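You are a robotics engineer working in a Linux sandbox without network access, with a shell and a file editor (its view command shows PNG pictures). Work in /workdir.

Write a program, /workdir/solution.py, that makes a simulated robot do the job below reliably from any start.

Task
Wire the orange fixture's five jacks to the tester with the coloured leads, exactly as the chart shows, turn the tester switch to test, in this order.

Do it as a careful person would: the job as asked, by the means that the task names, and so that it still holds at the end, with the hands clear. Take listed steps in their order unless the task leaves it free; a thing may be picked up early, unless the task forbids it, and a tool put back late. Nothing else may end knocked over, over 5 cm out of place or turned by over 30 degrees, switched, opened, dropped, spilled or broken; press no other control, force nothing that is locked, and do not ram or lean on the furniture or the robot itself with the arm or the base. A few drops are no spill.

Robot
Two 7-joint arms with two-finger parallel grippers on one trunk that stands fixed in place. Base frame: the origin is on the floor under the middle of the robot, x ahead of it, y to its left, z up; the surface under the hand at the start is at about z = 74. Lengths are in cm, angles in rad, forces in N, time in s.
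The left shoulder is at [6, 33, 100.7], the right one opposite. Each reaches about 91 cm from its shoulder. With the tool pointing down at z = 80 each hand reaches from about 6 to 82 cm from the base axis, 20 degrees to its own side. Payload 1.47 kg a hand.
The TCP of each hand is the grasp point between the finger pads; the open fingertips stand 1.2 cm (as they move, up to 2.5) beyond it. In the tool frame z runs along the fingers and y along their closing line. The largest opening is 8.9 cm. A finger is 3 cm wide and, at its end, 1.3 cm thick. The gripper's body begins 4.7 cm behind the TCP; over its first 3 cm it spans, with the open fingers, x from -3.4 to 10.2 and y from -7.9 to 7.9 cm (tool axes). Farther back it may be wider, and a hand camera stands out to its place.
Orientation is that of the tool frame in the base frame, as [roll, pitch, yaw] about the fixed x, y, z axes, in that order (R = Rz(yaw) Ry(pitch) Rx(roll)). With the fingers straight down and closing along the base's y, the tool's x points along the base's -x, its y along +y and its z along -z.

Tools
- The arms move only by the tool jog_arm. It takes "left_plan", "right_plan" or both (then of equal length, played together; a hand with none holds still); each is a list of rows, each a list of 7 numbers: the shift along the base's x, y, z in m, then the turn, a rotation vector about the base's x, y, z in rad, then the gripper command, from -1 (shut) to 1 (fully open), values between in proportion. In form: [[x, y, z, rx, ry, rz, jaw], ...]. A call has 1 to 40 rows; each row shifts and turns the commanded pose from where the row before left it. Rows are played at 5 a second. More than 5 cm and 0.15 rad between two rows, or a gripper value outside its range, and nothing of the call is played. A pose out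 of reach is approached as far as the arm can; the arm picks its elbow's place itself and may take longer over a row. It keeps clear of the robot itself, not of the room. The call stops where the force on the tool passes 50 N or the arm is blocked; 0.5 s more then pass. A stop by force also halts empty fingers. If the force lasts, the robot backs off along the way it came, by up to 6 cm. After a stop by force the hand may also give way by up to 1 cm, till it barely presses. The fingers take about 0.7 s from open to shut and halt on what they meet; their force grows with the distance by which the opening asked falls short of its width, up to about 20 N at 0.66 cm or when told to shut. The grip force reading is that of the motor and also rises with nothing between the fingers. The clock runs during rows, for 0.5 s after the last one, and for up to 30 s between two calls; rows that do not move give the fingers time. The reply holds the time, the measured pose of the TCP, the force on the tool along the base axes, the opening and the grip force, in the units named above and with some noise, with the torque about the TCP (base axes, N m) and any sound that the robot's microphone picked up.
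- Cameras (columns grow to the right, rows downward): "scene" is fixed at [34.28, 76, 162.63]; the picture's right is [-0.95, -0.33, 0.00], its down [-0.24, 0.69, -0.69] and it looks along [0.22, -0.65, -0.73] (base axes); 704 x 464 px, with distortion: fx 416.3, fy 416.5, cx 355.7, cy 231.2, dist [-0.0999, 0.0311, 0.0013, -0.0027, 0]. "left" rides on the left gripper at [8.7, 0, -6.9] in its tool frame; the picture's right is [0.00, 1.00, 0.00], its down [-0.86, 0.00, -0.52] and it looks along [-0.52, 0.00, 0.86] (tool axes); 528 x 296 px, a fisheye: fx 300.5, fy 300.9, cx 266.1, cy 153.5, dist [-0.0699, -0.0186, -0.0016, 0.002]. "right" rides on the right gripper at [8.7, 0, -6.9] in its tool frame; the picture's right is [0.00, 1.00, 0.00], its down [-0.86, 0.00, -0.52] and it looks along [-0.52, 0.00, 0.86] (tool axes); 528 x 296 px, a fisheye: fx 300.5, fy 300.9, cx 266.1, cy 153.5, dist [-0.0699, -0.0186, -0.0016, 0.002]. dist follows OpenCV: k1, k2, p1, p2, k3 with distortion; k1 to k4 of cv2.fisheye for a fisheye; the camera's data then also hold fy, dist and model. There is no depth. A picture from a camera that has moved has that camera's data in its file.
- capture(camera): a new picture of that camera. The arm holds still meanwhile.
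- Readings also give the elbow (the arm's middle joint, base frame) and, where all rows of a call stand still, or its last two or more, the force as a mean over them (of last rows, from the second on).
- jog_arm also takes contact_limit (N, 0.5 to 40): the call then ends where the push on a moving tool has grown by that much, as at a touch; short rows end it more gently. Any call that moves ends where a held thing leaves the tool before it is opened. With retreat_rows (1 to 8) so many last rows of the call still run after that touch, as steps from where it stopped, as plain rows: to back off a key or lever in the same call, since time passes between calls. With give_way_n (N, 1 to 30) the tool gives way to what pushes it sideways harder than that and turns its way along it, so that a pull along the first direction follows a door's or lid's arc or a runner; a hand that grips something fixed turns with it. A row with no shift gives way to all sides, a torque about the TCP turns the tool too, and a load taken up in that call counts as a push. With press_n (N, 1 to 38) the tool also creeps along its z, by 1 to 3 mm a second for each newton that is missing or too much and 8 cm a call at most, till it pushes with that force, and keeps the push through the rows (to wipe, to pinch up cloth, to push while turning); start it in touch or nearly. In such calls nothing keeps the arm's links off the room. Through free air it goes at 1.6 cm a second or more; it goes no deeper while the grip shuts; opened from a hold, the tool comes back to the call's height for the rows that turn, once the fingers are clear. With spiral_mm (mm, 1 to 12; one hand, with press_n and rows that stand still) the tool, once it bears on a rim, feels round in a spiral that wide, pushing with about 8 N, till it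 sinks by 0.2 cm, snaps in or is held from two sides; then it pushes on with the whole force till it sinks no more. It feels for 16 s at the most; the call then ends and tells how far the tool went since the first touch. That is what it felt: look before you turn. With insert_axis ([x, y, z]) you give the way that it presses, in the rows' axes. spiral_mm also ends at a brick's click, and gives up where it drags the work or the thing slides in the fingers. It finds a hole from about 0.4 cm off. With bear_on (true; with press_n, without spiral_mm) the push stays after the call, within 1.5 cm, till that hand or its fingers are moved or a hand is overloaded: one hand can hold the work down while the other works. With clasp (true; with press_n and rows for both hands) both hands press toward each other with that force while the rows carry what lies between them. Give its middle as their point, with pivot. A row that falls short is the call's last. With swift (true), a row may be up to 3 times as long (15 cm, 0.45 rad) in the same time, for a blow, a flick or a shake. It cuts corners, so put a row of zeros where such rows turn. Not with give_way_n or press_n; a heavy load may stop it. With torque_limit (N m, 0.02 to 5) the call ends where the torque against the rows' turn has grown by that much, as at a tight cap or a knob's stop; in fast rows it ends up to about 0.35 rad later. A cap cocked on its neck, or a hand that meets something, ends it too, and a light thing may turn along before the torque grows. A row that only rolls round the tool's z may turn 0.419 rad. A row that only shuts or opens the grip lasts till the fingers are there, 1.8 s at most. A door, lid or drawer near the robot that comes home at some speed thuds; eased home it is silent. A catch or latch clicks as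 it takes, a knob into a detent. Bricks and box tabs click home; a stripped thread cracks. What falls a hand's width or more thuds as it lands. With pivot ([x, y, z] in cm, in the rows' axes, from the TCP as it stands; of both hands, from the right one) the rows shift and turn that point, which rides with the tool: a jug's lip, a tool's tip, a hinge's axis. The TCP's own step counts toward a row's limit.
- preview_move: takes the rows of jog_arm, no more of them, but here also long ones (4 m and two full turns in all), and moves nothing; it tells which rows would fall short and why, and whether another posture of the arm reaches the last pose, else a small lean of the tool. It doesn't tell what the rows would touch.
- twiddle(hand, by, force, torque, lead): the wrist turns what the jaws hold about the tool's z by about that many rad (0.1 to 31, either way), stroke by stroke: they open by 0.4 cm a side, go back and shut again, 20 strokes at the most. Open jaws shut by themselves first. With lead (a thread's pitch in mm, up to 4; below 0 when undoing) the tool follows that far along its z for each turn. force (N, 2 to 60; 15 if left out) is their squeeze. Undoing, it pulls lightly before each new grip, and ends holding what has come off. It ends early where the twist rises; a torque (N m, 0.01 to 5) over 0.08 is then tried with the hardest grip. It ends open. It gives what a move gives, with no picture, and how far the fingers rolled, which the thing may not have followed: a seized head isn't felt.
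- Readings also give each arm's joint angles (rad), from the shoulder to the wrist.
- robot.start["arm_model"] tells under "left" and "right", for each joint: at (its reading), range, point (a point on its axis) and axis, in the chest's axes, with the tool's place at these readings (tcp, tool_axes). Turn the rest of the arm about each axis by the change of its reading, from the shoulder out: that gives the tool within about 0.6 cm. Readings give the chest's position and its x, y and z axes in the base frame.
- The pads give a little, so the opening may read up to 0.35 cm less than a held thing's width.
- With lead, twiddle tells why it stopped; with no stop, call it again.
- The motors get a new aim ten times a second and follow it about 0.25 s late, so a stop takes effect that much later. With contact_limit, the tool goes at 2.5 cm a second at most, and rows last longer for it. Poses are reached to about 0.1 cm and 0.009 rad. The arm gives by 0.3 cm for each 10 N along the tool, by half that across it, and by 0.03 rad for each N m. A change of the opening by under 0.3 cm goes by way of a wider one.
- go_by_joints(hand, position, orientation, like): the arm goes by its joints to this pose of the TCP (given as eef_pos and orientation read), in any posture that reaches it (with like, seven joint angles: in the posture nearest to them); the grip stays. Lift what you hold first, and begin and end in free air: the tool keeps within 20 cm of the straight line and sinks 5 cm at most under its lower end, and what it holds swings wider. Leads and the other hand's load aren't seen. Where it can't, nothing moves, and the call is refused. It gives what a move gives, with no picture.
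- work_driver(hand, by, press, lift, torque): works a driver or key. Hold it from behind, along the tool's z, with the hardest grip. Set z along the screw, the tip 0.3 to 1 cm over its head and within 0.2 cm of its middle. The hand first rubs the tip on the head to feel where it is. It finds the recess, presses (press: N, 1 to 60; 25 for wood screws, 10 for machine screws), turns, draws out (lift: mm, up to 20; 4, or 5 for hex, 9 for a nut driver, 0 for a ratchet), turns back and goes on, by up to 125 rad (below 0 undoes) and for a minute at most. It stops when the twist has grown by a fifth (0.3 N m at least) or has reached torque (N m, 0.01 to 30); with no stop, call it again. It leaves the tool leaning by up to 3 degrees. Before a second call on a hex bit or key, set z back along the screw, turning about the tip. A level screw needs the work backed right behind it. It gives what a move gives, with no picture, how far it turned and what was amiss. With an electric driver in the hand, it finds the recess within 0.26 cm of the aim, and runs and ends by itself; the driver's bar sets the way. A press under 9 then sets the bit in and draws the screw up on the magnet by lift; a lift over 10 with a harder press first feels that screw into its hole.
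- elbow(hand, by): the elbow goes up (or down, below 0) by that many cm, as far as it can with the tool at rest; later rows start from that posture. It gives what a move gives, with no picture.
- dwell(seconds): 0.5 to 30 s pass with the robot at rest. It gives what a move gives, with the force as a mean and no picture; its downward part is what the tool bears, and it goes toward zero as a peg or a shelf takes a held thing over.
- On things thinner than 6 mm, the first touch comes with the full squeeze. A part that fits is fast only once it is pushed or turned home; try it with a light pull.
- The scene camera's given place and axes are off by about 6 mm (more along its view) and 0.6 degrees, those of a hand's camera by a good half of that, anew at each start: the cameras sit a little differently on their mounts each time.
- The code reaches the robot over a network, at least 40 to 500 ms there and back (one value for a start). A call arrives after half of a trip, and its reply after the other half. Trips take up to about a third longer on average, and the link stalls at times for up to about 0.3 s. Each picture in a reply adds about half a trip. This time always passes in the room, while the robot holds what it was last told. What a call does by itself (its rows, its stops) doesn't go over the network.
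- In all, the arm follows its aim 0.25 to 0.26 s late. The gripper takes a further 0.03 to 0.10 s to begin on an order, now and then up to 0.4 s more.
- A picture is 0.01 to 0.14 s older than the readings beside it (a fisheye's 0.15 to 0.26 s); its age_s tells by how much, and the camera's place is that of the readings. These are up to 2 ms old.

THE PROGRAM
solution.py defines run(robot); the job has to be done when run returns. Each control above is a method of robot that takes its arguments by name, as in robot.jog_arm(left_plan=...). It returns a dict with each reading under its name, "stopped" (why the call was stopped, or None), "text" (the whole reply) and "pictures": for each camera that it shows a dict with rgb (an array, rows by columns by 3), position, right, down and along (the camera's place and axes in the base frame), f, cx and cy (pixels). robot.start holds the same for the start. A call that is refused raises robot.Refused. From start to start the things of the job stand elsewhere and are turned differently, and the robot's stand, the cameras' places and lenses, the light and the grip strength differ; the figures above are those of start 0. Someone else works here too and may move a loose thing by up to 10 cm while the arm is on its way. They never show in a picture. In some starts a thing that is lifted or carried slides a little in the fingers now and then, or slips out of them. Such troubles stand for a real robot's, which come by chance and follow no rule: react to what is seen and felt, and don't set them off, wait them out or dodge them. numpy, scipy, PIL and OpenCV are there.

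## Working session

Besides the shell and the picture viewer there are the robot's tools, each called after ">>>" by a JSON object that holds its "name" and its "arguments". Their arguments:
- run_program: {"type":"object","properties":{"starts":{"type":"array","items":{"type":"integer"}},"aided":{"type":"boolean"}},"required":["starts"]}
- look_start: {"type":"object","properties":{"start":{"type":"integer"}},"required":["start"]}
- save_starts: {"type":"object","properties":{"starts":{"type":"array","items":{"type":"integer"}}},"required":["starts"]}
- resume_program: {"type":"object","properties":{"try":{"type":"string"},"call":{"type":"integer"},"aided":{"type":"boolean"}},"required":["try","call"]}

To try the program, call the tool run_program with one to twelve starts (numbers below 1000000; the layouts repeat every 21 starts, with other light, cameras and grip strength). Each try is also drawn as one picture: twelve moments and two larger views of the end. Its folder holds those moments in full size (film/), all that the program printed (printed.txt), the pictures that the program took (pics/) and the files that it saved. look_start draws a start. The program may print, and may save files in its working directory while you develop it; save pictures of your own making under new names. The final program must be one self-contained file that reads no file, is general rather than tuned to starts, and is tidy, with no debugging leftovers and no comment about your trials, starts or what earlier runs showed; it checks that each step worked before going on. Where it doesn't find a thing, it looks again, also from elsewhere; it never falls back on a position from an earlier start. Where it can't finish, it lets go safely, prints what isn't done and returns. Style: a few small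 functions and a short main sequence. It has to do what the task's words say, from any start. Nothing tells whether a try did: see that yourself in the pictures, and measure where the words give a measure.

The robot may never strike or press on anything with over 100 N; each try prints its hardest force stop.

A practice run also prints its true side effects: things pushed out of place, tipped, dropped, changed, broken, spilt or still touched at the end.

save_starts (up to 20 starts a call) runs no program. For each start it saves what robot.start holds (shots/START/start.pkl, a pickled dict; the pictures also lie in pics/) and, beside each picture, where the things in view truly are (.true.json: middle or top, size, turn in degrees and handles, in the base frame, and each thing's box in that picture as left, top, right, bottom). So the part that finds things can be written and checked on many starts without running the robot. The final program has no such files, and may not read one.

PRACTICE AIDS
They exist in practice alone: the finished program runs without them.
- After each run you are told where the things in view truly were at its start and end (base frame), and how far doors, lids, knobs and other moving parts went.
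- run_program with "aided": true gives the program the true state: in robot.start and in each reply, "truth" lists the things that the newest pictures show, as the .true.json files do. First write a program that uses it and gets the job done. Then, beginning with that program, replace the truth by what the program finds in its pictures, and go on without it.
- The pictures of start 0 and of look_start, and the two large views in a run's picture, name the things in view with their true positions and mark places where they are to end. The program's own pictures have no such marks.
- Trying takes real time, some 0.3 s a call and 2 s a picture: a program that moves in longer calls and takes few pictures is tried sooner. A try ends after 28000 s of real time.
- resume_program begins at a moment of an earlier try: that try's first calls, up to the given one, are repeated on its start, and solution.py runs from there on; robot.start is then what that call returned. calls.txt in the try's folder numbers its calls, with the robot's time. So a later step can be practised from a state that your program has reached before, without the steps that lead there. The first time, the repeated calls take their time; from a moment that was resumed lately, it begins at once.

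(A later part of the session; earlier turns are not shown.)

View /workdir/v/lamps.png

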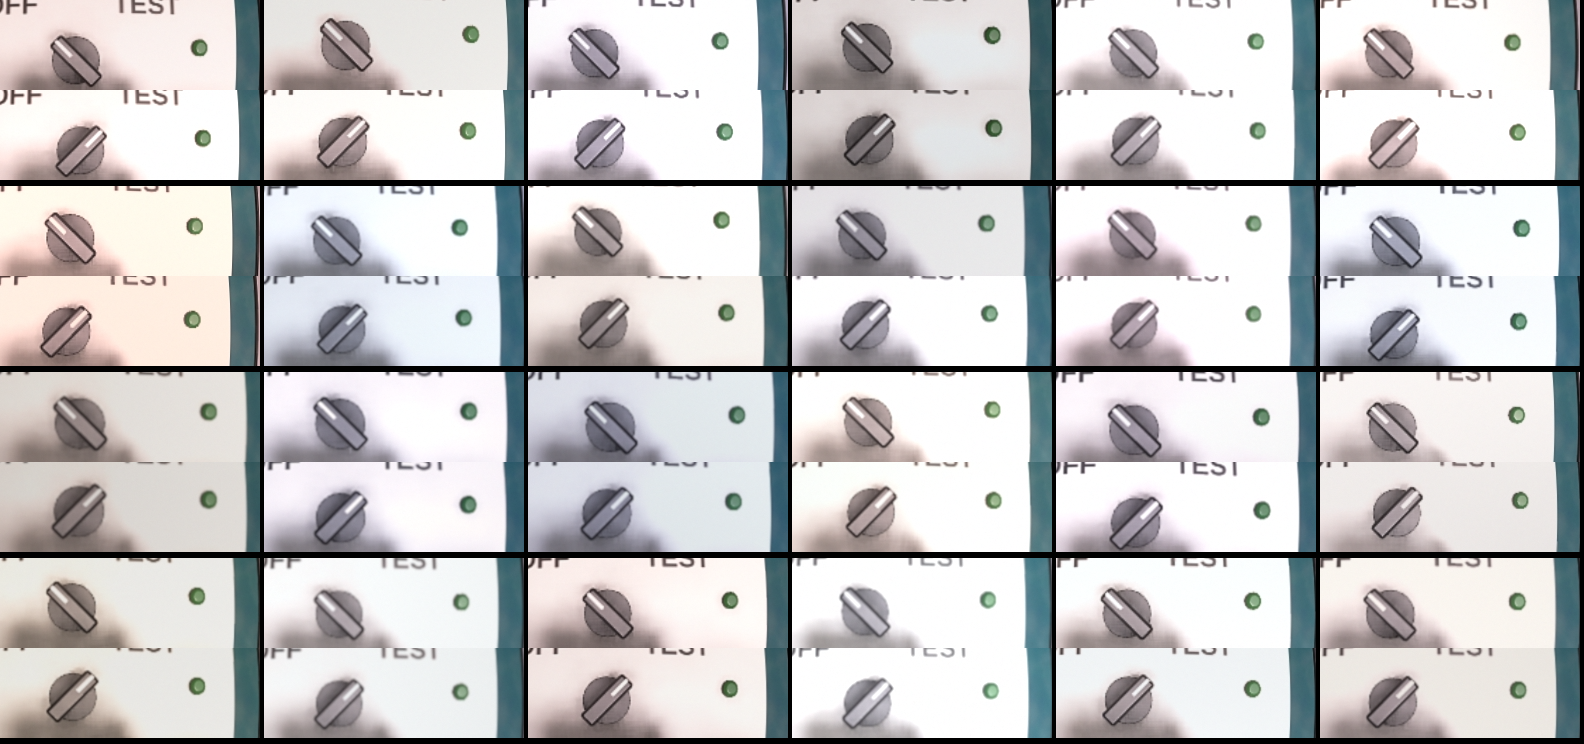

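>>> {"name": "run_program", "arguments": {"starts": [163,164,166,168,169,170,181,186,188]}}

```text
start 163: the program ran to its end; ended at 858 s after 518 calls; force stops 0; side effects: none; picture: runs/041_start163/film.png
truly, at the start (base frame, cm): red test lead middle [57.7, 17.6, 74.3]; red plug middle [51.8, 42.7, 74.6], turned -167.0 degrees; red plug middle [64.5, -7.4, 74.7], turned 6.0 degrees; yellow test lead middle [43.9, 4.3, 74.2]; yellow plug middle [43.7, 30.2, 74.6], turned -179.0 degrees; yellow plug middle [44.2, -21.6, 74.6], turned -9.0 degrees; green test lead middle [61.7, 6.0, 74.2]; green plug middle [60.4, 31.9, 74.6], turned 1.0 degrees; green plug middle [62.4, -19.8, 74.6], turned -178.0 degrees; blue test lead middle [49.7, 2.8, 74.2]; blue plug middle [48.0, 28.6, 74.6], turned 3.0 degrees; blue plug middle [51.3, -23.1, 74.6], turned 3.0 degrees; white test lead middle [56.0, 5.1, 74.3]; white plug middle [56.2, 31.0, 74.6], turned 1.0 degrees; white plug middle [55.8, -20.8, 74.6], turned 180.0 degrees; tester switch middle [72.8, -7.0, 83.7], turned to 0.0 degrees (shut 0.0, open 90.0)
truly, at the end (base frame, cm): red test lead middle [61.7, 13.0, 79.8]; red plug middle [67.1, 29.4, 79.4], turned -5.0 degrees; red plug middle [66.4, -2.8, 77.8], turned -92.0 degrees; yellow test lead middle [60.5, 6.4, 79.2]; yellow plug middle [67.1, 25.2, 79.4], turned -45.0 degrees; yellow plug middle [66.4, -11.2, 77.8], turned 92.0 degrees; green test lead middle [60.9, 9.4, 77.6]; green plug middle [67.1, 21.0, 79.4], turned 175.0 degrees; green plug middle [66.4, 1.4, 77.8], turned -90.0 degrees; blue test lead middle [59.2, 0.2, 77.9]; blue plug middle [67.1, 16.8, 79.4], turned -49.0 degrees; blue plug middle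 [66.4, -15.4, 77.8], turned 92.0 degrees; white test lead middle [61.5, 2.9, 79.1]; white plug middle [67.1, 12.6, 79.4], turned 153.0 degrees; white plug middle [66.4, -7.0, 77.8], turned -88.0 degrees; tester switch middle [72.8, -7.0, 83.7], turned to 90.0 degrees (shut 0.0, open 90.0)
truly, parts that move: tester switch turns from 0 (shut) to 90 (open) degrees: 0 at the start, 0 to 90 on the way, 90 at the end
Trying again, as the red plug did not come between the fingers.
The leads are wired as the chart shows, and the switch is at TEST.

start 164: the program ran to its end; ended at 1030 s after 493 calls; force stops 0; side effects: none; picture: runs/041_start164/film.png
truly, at the start (base frame, cm): red test lead middle [51.1, 7.9, 74.3]; red plug middle [51.9, 33.4, 74.6], turned 176.0 degrees; red plug middle [52.7, -17.8, 74.6], turned -1.0 degrees; yellow test lead middle [54.0, 20.3, 74.4]; yellow plug middle [47.5, 45.1, 74.6], turned 11.0 degrees; yellow plug middle [65.5, -2.6, 74.7], turned -132.0 degrees; green test lead middle [61.2, 5.4, 74.2]; green plug middle [60.6, 31.3, 74.6], turned 0.0 degrees; green plug middle [61.8, -20.5, 74.6], turned -178.0 degrees; blue test lead middle [48.3, 7.3, 74.2]; blue plug middle [46.8, 32.9, 74.6], turned 12.0 degrees; blue plug middle [48.0, -18.6, 74.6], turned -2.0 degrees; white test lead middle [57.8, 7.0, 74.2]; white plug middle [57.3, 32.9, 74.6], turned 1.0 degrees; white plug middle [58.0, -18.9, 74.6], turned -2.0 degrees; tester switch middle [72.8, -7.0, 83.7], turned to 0.0 degrees (shut 0.0, open 90.0)
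truly, at the end (base frame, cm): red test lead middle [61.9, 11.7, 80.0]; red plug middle [67.1, 29.4, 79.4], turned -90.0 degrees; red plug middle [66.4, -2.8, 77.8], turned -96.0 degrees; yellow test lead middle [61.2, 6.9, 78.9]; yellow plug middle [67.1, 25.2, 79.4], turned -46.0 degrees; yellow plug middle [66.4, -11.2, 77.8], turned 89.0 degrees; green test lead middle [60.8, 6.7, 78.7]; green plug middle [67.1, 21.0, 79.4], turned 64.0 degrees; green plug middle [66.4, 1.4, 77.8], turned 90.0 degrees; blue test lead middle [59.3, 0.3, 78.0]; blue plug middle [67.1, 16.8, 79.4], turned -27.0 degrees; blue plug middle [66.4, -15.4, 77.8], turned 98.0 degrees; white test lead middle [60.9, 3.1, 77.9]; white plug middle [67.1, 12.6, 79.4], turned -6.0 degrees; white plug middle [66.4, -7.0, 77.8], turned 96.0 degrees; tester switch middle [72.8, -7.0, 83.7], turned to 90.0 degrees (shut 0.0, open 90.0)
truly, parts that move: tester switch turns from 0 (shut) to 90 (open) degrees: 0 at the start, 0 to 90 on the way, 90 at the end
Trying again, as the fingers did not get down beside the yellow plug.
The leads are wired as the chart shows, and the switch is at TEST.

start 166: the program ran to its end; ended at 832 s after 457 calls; force stops 0; side effects: none; picture: runs/041_start166/film.png
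truly, at the start (base frame, cm): red test lead middle [60.6, 15.3, 74.2]; red plug middle [56.8, 40.7, 74.6], turned -171.0 degrees; red plug middle [64.9, -10.0, 74.6], turned -169.0 degrees; yellow test lead middle [42.6, 5.8, 74.2]; yellow plug middle [42.8, 31.7, 74.6], turned -180.0 degrees; yellow plug middle [42.4, -20.1, 74.6], turned -10.0 degrees; green test lead middle [60.8, 7.3, 74.3]; green plug middle [60.7, 33.2, 74.6], turned 0.0 degrees; green plug middle [60.2, -18.6, 74.6], turned 180.0 degrees; blue test lead middle [49.2, 8.5, 74.2]; blue plug middle [48.7, 34.4, 74.6], turned 1.0 degrees; blue plug middle [49.7, -17.4, 74.6], turned 0.0 degrees; white test lead middle [59.2, 2.6, 74.3]; white plug middle [54.6, 27.9, 74.6], turned 10.0 degrees; white plug middle [64.2, -22.7, 74.6], turned -170.0 degrees; tester switch middle [72.8, -7.0, 83.7], turned to 0.0 degrees (shut 0.0, open 90.0)
truly, at the end (base frame, cm): red test lead middle [61.6, 13.2, 77.9]; red plug middle [67.1, 29.4, 79.4], turned -26.0 degrees; red plug middle [66.4, -2.8, 77.8], turned -88.0 degrees; yellow test lead middle [61.3, 6.5, 80.3]; yellow plug middle [67.1, 25.2, 79.4], turned -35.0 degrees; yellow plug middle [66.4, -11.2, 77.8], turned 93.0 degrees; green test lead middle [61.8, 10.8, 79.7]; green plug middle [67.1, 21.0, 79.4], turned -15.0 degrees; green plug middle [66.4, 1.4, 77.8], turned -90.0 degrees; blue test lead middle [58.8, 1.9, 77.7]; blue plug middle [67.1, 16.8, 79.4], turned -28.0 degrees; blue plug middle [66.4, -15.4, 77.8], turned 97.0 degrees; white test lead middle [58.7, 1.5, 77.6]; white plug middle [67.1, 12.6, 79.4], turned -25.0 degrees; white plug middle [66.4, -7.0, 77.8], turned -100.0 degrees; tester switch middle [72.8, -7.0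, 83.7], turned to 90.0 degrees (shut 0.0, open 90.0)
truly, parts that move: tester switch turns from 0 (shut) to 90 (open) degrees: 0 at the start, 0 to 90 on the way, 90 at the end
The leads are wired as the chart shows, and the switch is at TEST.

start 168: the program ran to its end; ended at 931 s after 431 calls; force stops 0; side effects: none; picture: runs/041_start168/film.png
truly, at the start (base frame, cm): red test lead middle [59.2, 15.1, 74.4]; red plug middle [61.8, 40.7, 74.6], turned 0.0 degrees; red plug middle [52.1, -9.7, 74.6], turned 158.0 degrees; yellow test lead middle [45.5, 14.7, 74.3]; yellow plug middle [44.3, 40.5, 74.6], turned -178.0 degrees; yellow plug middle [46.6, -11.1, 74.6], turned -5.0 degrees; green test lead middle [59.7, 7.4, 74.2]; green plug middle [60.6, 33.1, 74.6], turned -1.0 degrees; green plug middle [61.4, -18.2, 74.6], turned -179.0 degrees; blue test lead middle [46.3, 4.8, 74.2]; blue plug middle [49.0, 30.2, 74.6], turned -10.0 degrees; blue plug middle [43.6, -20.1, 74.6], turned -171.0 degrees; white test lead middle [55.4, 3.8, 74.2]; white plug middle [55.6, 29.7, 74.6], turned -1.0 degrees; white plug middle [55.3, -22.1, 74.6], turned -1.0 degrees; tester switch middle [72.8, -7.0, 83.7], turned to 0.0 degrees (shut 0.0, open 90.0)
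truly, at the end (base frame, cm): red test lead middle [61.8, 13.6, 78.6]; red plug middle [67.1, 29.4, 79.4], turned 24.0 degrees; red plug middle [66.4, -2.8, 77.8], turned -93.0 degrees; yellow test lead middle [61.0, 6.6, 79.3]; yellow plug middle [67.1, 25.2, 79.4], turned -45.0 degrees; yellow plug middle [66.4, -11.2, 77.8], turned 92.0 degrees; green test lead middle [62.8, 9.6, 80.8]; green plug middle [67.1, 21.0, 79.4], turned 164.0 degrees; green plug middle [66.4, 1.4, 77.8], turned -89.0 degrees; blue test lead middle [60.7, 0.2, 79.1]; blue plug middle [67.1, 16.8, 79.4], turned -37.0 degrees; blue plug middle [66.4, -15.4, 77.8], turned 93.0 degrees; white test lead middle [62.1, 2.7, 79.4]; white plug middle [67.1, 12.6, 79.4], turned -27.0 degrees; white plug middle [66.4, -7.0, 77.8], turned 97.0 degrees; tester switch middle [72.8, -7.0, 83.7], turned to 90.0 degrees (shut 0.0, open 90.0)
truly, parts that move: tester switch turns from 0 (shut) to 90 (open) degrees: 0 at the start, 0 to 90 on the way, 90 at the end
The leads are wired as the chart shows, and the switch is at TEST.

start 169: the program ran to its end; ended at 699 s after 412 calls; force stops 0; side effects: none; picture: runs/041_start169/film.png
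truly, at the start (base frame, cm): red test lead middle [61.4, 16.9, 74.4]; red plug middle [61.6, 42.8, 74.6], turned 0.0 degrees; red plug middle [57.5, -8.3, 74.6], turned 161.0 degrees; yellow test lead middle [49.4, 6.7, 74.2]; yellow plug middle [52.3, 31.8, 74.6], turned -8.0 degrees; yellow plug middle [45.3, -17.4, 74.6], turned -164.0 degrees; green test lead middle [60.5, 4.7, 74.2]; green plug middle [59.1, 30.6, 74.6], turned -151.0 degrees; green plug middle [62.5, -21.1, 74.6], turned 3.0 degrees; blue test lead middle [46.6, 11.6, 74.3]; blue plug middle [46.7, 37.2, 74.6], turned -178.0 degrees; blue plug middle [50.9, -13.1, 74.6], turned 23.0 degrees; white test lead middle [56.1, 8.2, 74.2]; white plug middle [56.1, 34.1, 74.6], turned -1.0 degrees; white plug middle [56.1, -17.7, 74.6], turned 0.0 degrees; tester switch middle [72.8, -7.0, 83.7], turned to 0.0 degrees (shut 0.0, open 90.0)
truly, at the end (base frame, cm): red test lead middle [62.9, 14.0, 79.4]; red plug middle [67.1, 29.4, 79.4], turned -38.0 degrees; red plug middle [66.4, -2.8, 77.8], turned -91.0 degrees; yellow test lead middle [60.7, 6.4, 79.1]; yellow plug middle [67.1, 25.2, 79.4], turned -27.0 degrees; yellow plug middle [66.4, -11.2, 77.8], turned -92.0 degrees; green test lead middle [60.9, 6.6, 78.8]; green plug middle [67.1, 21.0, 79.4], turned 131.0 degrees; green plug middle [66.4, 1.4, 77.8], turned -145.0 degrees; blue test lead middle [59.9, 0.1, 78.8]; blue plug middle [67.1, 16.8, 79.4], turned -32.0 degrees; blue plug middle [66.4, -15.4, 77.8], turned 91.0 degrees; white test lead middle [60.1, 3.7, 78.9]; white plug middle [67.1, 12.6, 79.4], turned -28.0 degrees; white plug middle [66.4, -7.0, 77.8], turned 96.0 degrees; tester switch middle [72.8, -7.0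, 83.7], turned to 90.0 degrees (shut 0.0, open 90.0)
truly, parts that move: tester switch turns from 0 (shut) to 90 (open) degrees: 0 at the start, 0 to 90 on the way, 90 at the end
The leads are wired as the chart shows, and the switch is at TEST.

start 170: the program ran to its end; ended at 771 s after 439 calls; force stops 0; side effects: none; picture: runs/041_start170/film.png
truly, at the start (base frame, cm): red test lead middle [52.6, 5.8, 74.2]; red plug middle [52.6, 31.7, 74.6], turned -177.0 degrees; red plug middle [52.6, -20.1, 74.6], turned -2.0 degrees; yellow test lead middle [46.5, 14.9, 74.3]; yellow plug middle [45.2, 40.6, 74.6], turned 2.0 degrees; yellow plug middle [46.8, -10.8, 74.6], turned -178.0 degrees; green test lead middle [59.8, 11.7, 74.2]; green plug middle [59.3, 37.6, 74.6], turned 1.0 degrees; green plug middle [60.4, -14.2, 74.6], turned -178.0 degrees; blue test lead middle [45.9, 6.8, 74.2]; blue plug middle [47.2, 32.4, 74.6], turned 2.0 degrees; blue plug middle [44.5, -19.0, 74.6], turned -4.0 degrees; white test lead middle [56.1, 8.2, 74.2]; white plug middle [56.1, 34.1, 74.6], turned -1.0 degrees; white plug middle [56.1, -17.7, 74.6], turned 0.0 degrees; tester switch middle [72.8, -7.0, 83.7], turned to 0.0 degrees (shut 0.0, open 90.0)
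truly, at the end (base frame, cm): red test lead middle [62.4, 12.2, 80.4]; red plug middle [67.1, 29.5, 79.4], turned -106.0 degrees; red plug middle [66.4, -2.8, 77.8], turned 88.0 degrees; yellow test lead middle [61.9, 6.7, 78.6]; yellow plug middle [67.1, 25.2, 79.4], turned -19.0 degrees; yellow plug middle [66.4, -11.2, 77.8], turned -92.0 degrees; green test lead middle [63.5, 9.0, 80.7]; green plug middle [67.1, 21.0, 79.4], turned 106.0 degrees; green plug middle [66.4, 1.4, 77.8], turned 90.0 degrees; blue test lead middle [60.4, 0.2, 78.1]; blue plug middle [67.1, 16.8, 79.4], turned -26.0 degrees; blue plug middle [66.4, -15.4, 77.8], turned 102.0 degrees; white test lead middle [60.3, 4.1, 77.6]; white plug middle [67.1, 12.6, 79.4], turned -23.0 degrees; white plug middle [66.4, -7.0, 77.8], turned 96.0 degrees; tester switch middle [72.8, -7.0, 83.7], turned to 90.0 degrees (shut 0.0, open 90.0)
truly, parts that move: tester switch turns from 0 (shut) to 90 (open) degrees: 0 at the start, 0 to 90 on the way, 90 at the end
Trying again, as the red plug did not snap into its jack.
The leads are wired as the chart shows, and the switch is at TEST.

start 181: the program ran to its end; ended at 784 s after 478 calls; force stops 0; side effects: none; picture: runs/041_start181/film.png
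truly, at the start (base frame, cm): red test lead middle [59.9, 17.5, 74.2]; red plug middle [54.1, 42.6, 74.6], turned 13.0 degrees; red plug middle [65.8, -7.6, 74.6], turned -166.0 degrees; yellow test lead middle [47.1, 14.7, 74.2]; yellow plug middle [43.9, 39.5, 74.6], turned -175.0 degrees; yellow plug middle [50.5, -10.1, 74.6], turned 1.0 degrees; green test lead middle [59.0, 7.3, 74.4]; green plug middle [60.6, 32.9, 74.6], turned 173.0 degrees; green plug middle [60.3, -18.5, 74.6], turned -2.0 degrees; blue test lead middle [46.3, 3.2, 74.3]; blue plug middle [48.6, 28.4, 74.6], turned -171.0 degrees; blue plug middle [44.5, -22.4, 74.6], turned -6.0 degrees; white test lead middle [55.0, 9.8, 74.2]; white plug middle [54.3, 35.7, 74.6], turned 1.0 degrees; white plug middle [55.7, -16.1, 74.6], turned 1.0 degrees; tester switch middle [72.8, -7.0, 83.7], turned to 0.0 degrees (shut 0.0, open 90.0)
truly, at the end (base frame, cm): red test lead middle [61.2, 13.9, 78.0]; red plug middle [67.1, 29.4, 79.4], turned -27.0 degrees; red plug middle [66.4, -2.8, 77.8], turned -94.0 degrees; yellow test lead middle [59.3, 7.0, 80.6]; yellow plug middle [67.1, 25.2, 79.4], turned -51.0 degrees; yellow plug middle [66.4, -11.1, 77.8], turned 91.0 degrees; green test lead middle [60.8, 9.4, 79.4]; green plug middle [67.1, 21.0, 79.4], turned -28.0 degrees; green plug middle [66.4, 1.4, 77.8], turned 91.0 degrees; blue test lead middle [60.6, 1.1, 81.4]; blue plug middle [67.1, 16.8, 79.4], turned -27.0 degrees; blue plug middle [66.4, -15.4, 77.8], turned -104.0 degrees; white test lead middle [61.0, 3.5, 78.8]; white plug middle [67.1, 12.6, 79.4], turned -11.0 degrees; white plug middle [66.4, -7.0, 77.8], turned 109.0 degrees; tester switch middle [72.8, -7.0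, 83.7], turned to 90.0 degrees (shut 0.0, open 90.0)
truly, parts that move: tester switch turns from 0 (shut) to 90 (open) degrees: 0 at the start, 0 to 90 on the way, 90 at the end
The leads are wired as the chart shows, and the switch is at TEST.

start 186: the program ran to its end; ended at 828 s after 447 calls; force stops 0; side effects: none; picture: runs/041_start186/film.png
truly, at the start (base frame, cm): red test lead middle [57.2, 13.4, 74.3]; red plug middle [60.6, 39.0, 74.6], turned 171.0 degrees; red plug middle [52.0, -11.8, 74.6], turned -9.0 degrees; yellow test lead middle [49.4, 16.0, 74.3]; yellow plug middle [51.5, 41.7, 74.6], turned -4.0 degrees; yellow plug middle [44.1, -9.1, 74.6], turned 170.0 degrees; green test lead middle [60.3, 6.9, 74.7]; green plug middle [63.4, 32.3, 77.3], turned 2.0 degrees; green plug middle [59.5, -18.9, 74.6], turned 180.0 degrees; blue test lead middle [47.3, 12.8, 74.2]; blue plug middle [47.4, 38.3, 74.6], turned -3.0 degrees; blue plug middle [47.2, -12.7, 74.6], turned -180.0 degrees; white test lead middle [55.5, 7.1, 74.2]; white plug middle [54.2, 32.8, 74.6], turned 1.0 degrees; white plug middle [56.7, -18.6, 74.6], turned 1.0 degrees; tester switch middle [72.8, -7.0, 83.7], turned to 0.0 degrees (shut 0.0, open 90.0)
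truly, at the end (base frame, cm): red test lead middle [61.8, 12.9, 78.4]; red plug middle [67.1, 29.4, 79.4], turned -23.0 degrees; red plug middle [66.4, -2.8, 77.8], turned 91.0 degrees; yellow test lead middle [61.3, 6.7, 79.9]; yellow plug middle [67.1, 25.2, 79.4], turned -26.0 degrees; yellow plug middle [66.4, -11.2, 77.8], turned -91.0 degrees; green test lead middle [61.5, 8.4, 79.2]; green plug middle [67.1, 21.0, 79.4], turned 63.0 degrees; green plug middle [66.4, 1.4, 77.8], turned -91.0 degrees; blue test lead middle [60.0, 0.1, 79.1]; blue plug middle [67.1, 16.8, 79.4], turned -28.0 degrees; blue plug middle [66.4, -15.4, 77.8], turned 104.0 degrees; white test lead middle [60.0, 3.6, 77.1]; white plug middle [67.1, 12.6, 79.4], turned -23.0 degrees; white plug middle [66.4, -7.0, 77.8], turned 95.0 degrees; tester switch middle [72.8, -7.0, 83.7], turned to 90.0 degrees (shut 0.0, open 90.0)
truly, parts that move: tester switch turns from 0 (shut) to 90 (open) degrees: 0 at the start, 0 to 90 on the way, 90 at the end
Trying again, as the blue plug did not come between the fingers.
Trying again, as the green plug did not snap into its jack.
The leads are wired as the chart shows, and the switch is at TEST.

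start 188: the program ran to its end; ended at 744 s after 429 calls; force stops 0; side effects: none; picture: runs/041_start188/film.png
truly, at the start (base frame, cm): red test lead middle [50.9, 8.9, 74.3]; red plug middle [51.6, 34.5, 74.6], turned 2.0 degrees; red plug middle [51.7, -16.8, 74.6], turned 178.0 degrees; yellow test lead middle [44.9, 11.4, 74.2]; yellow plug middle [44.2, 37.3, 74.6], turned -178.0 degrees; yellow plug middle [45.7, -14.5, 74.6], turned -10.0 degrees; green test lead middle [60.5, 2.8, 74.2]; green plug middle [60.4, 28.7, 74.6], turned 0.0 degrees; green plug middle [60.6, -23.1, 74.6], turned -179.0 degrees; blue test lead middle [54.0, 16.3, 74.4]; blue plug middle [55.6, 41.4, 74.6], turned 12.0 degrees; blue plug middle [50.7, -8.6, 74.6], turned -172.0 degrees; white test lead middle [50.3, 8.4, 74.6]; white plug middle [46.1, 33.6, 74.6], turned 14.0 degrees; white plug middle [55.4, -16.6, 74.6], turned -168.0 degrees; tester switch middle [72.8, -7.0, 83.7], turned to 0.0 degrees (shut 0.0, open 90.0)
truly, at the end (base frame, cm): red test lead middle [62.2, 12.0, 79.8]; red plug middle [67.1, 29.4, 79.4], turned 175.0 degrees; red plug middle [66.4, -2.8, 77.8], turned 90.0 degrees; yellow test lead middle [61.3, 6.5, 79.3]; yellow plug middle [67.1, 25.2, 79.4], turned -28.0 degrees; yellow plug middle [66.4, -11.2, 77.8], turned 140.0 degrees; green test lead middle [62.5, 6.4, 77.7]; green plug middle [67.1, 21.0, 79.4], turned -30.0 degrees; green plug middle [66.4, 1.5, 77.8], turned 88.0 degrees; blue test lead middle [59.8, 1.8, 77.4]; blue plug middle [67.1, 16.8, 79.4], turned -27.0 degrees; blue plug middle [66.4, -15.4, 77.8], turned 92.0 degrees; white test lead middle [61.1, 4.3, 79.3]; white plug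 middle [67.1, 12.6, 79.4], turned 153.0 degrees; white plug middle [66.4, -7.0, 77.8], turned -88.0 degrees; tester switch middle [72.8, -7.0, 83.7], turned to 90.0 degrees (shut 0.0, open 90.0)
truly, parts that move: tester switch turns from 0 (shut) to 90 (open) degrees: 0 at the start, 0 to 90 on the way, 90 at the end
Trying again, as the white plug did not snap into its jack.
The leads are wired as the chart shows, and the switch is at TEST.
```

```bash
cd /workdir; cmp solution.py final_040.py && cmp solution.py runs/041_start188/solution.py && echo same; cat runs/040_*/printed.txt runs/041_*/printed.txt | sed -E 's/(red|yellow|green|blue|white) //' | sort | uniq -c; grep -l 'Trying again' runs/040_*/printed.txt runs/041_*/printed.txt | wc -l; grep -nE 'open\(|pickle|truth|debug|imwrite|\.save' solution.py
```

```text
same
     21 The leads are wias the chart shows, and the switch is at TEST.
      8 Trying again, as the fingers did not get down beside the plug.
      3 Trying again, as the plug did not come between the fingers.
      6 Trying again, as the plug did not snap into its jack.
10
```

View /workdir/runs/041_start186/film.png

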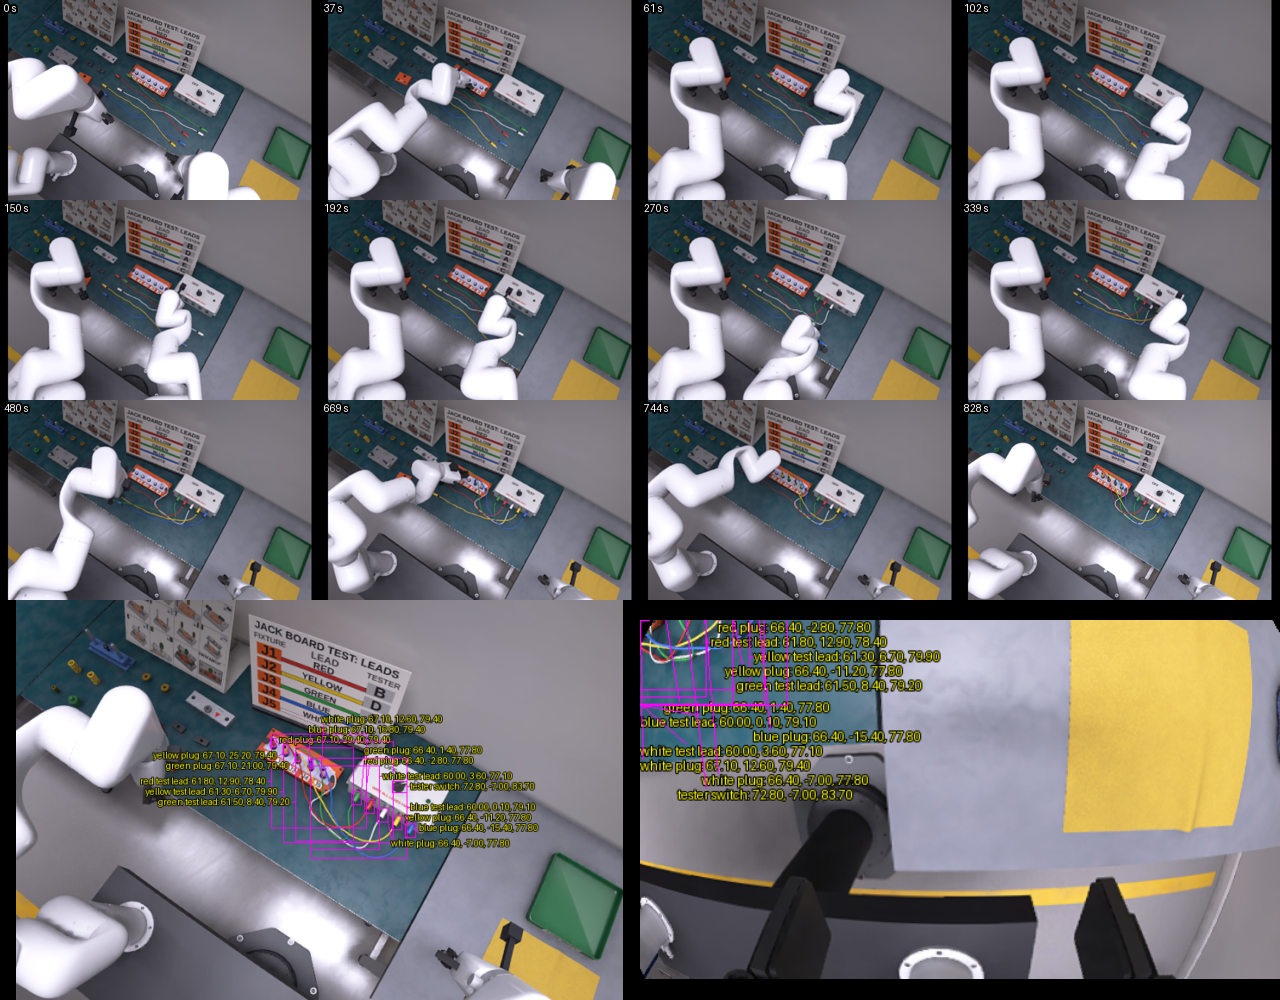

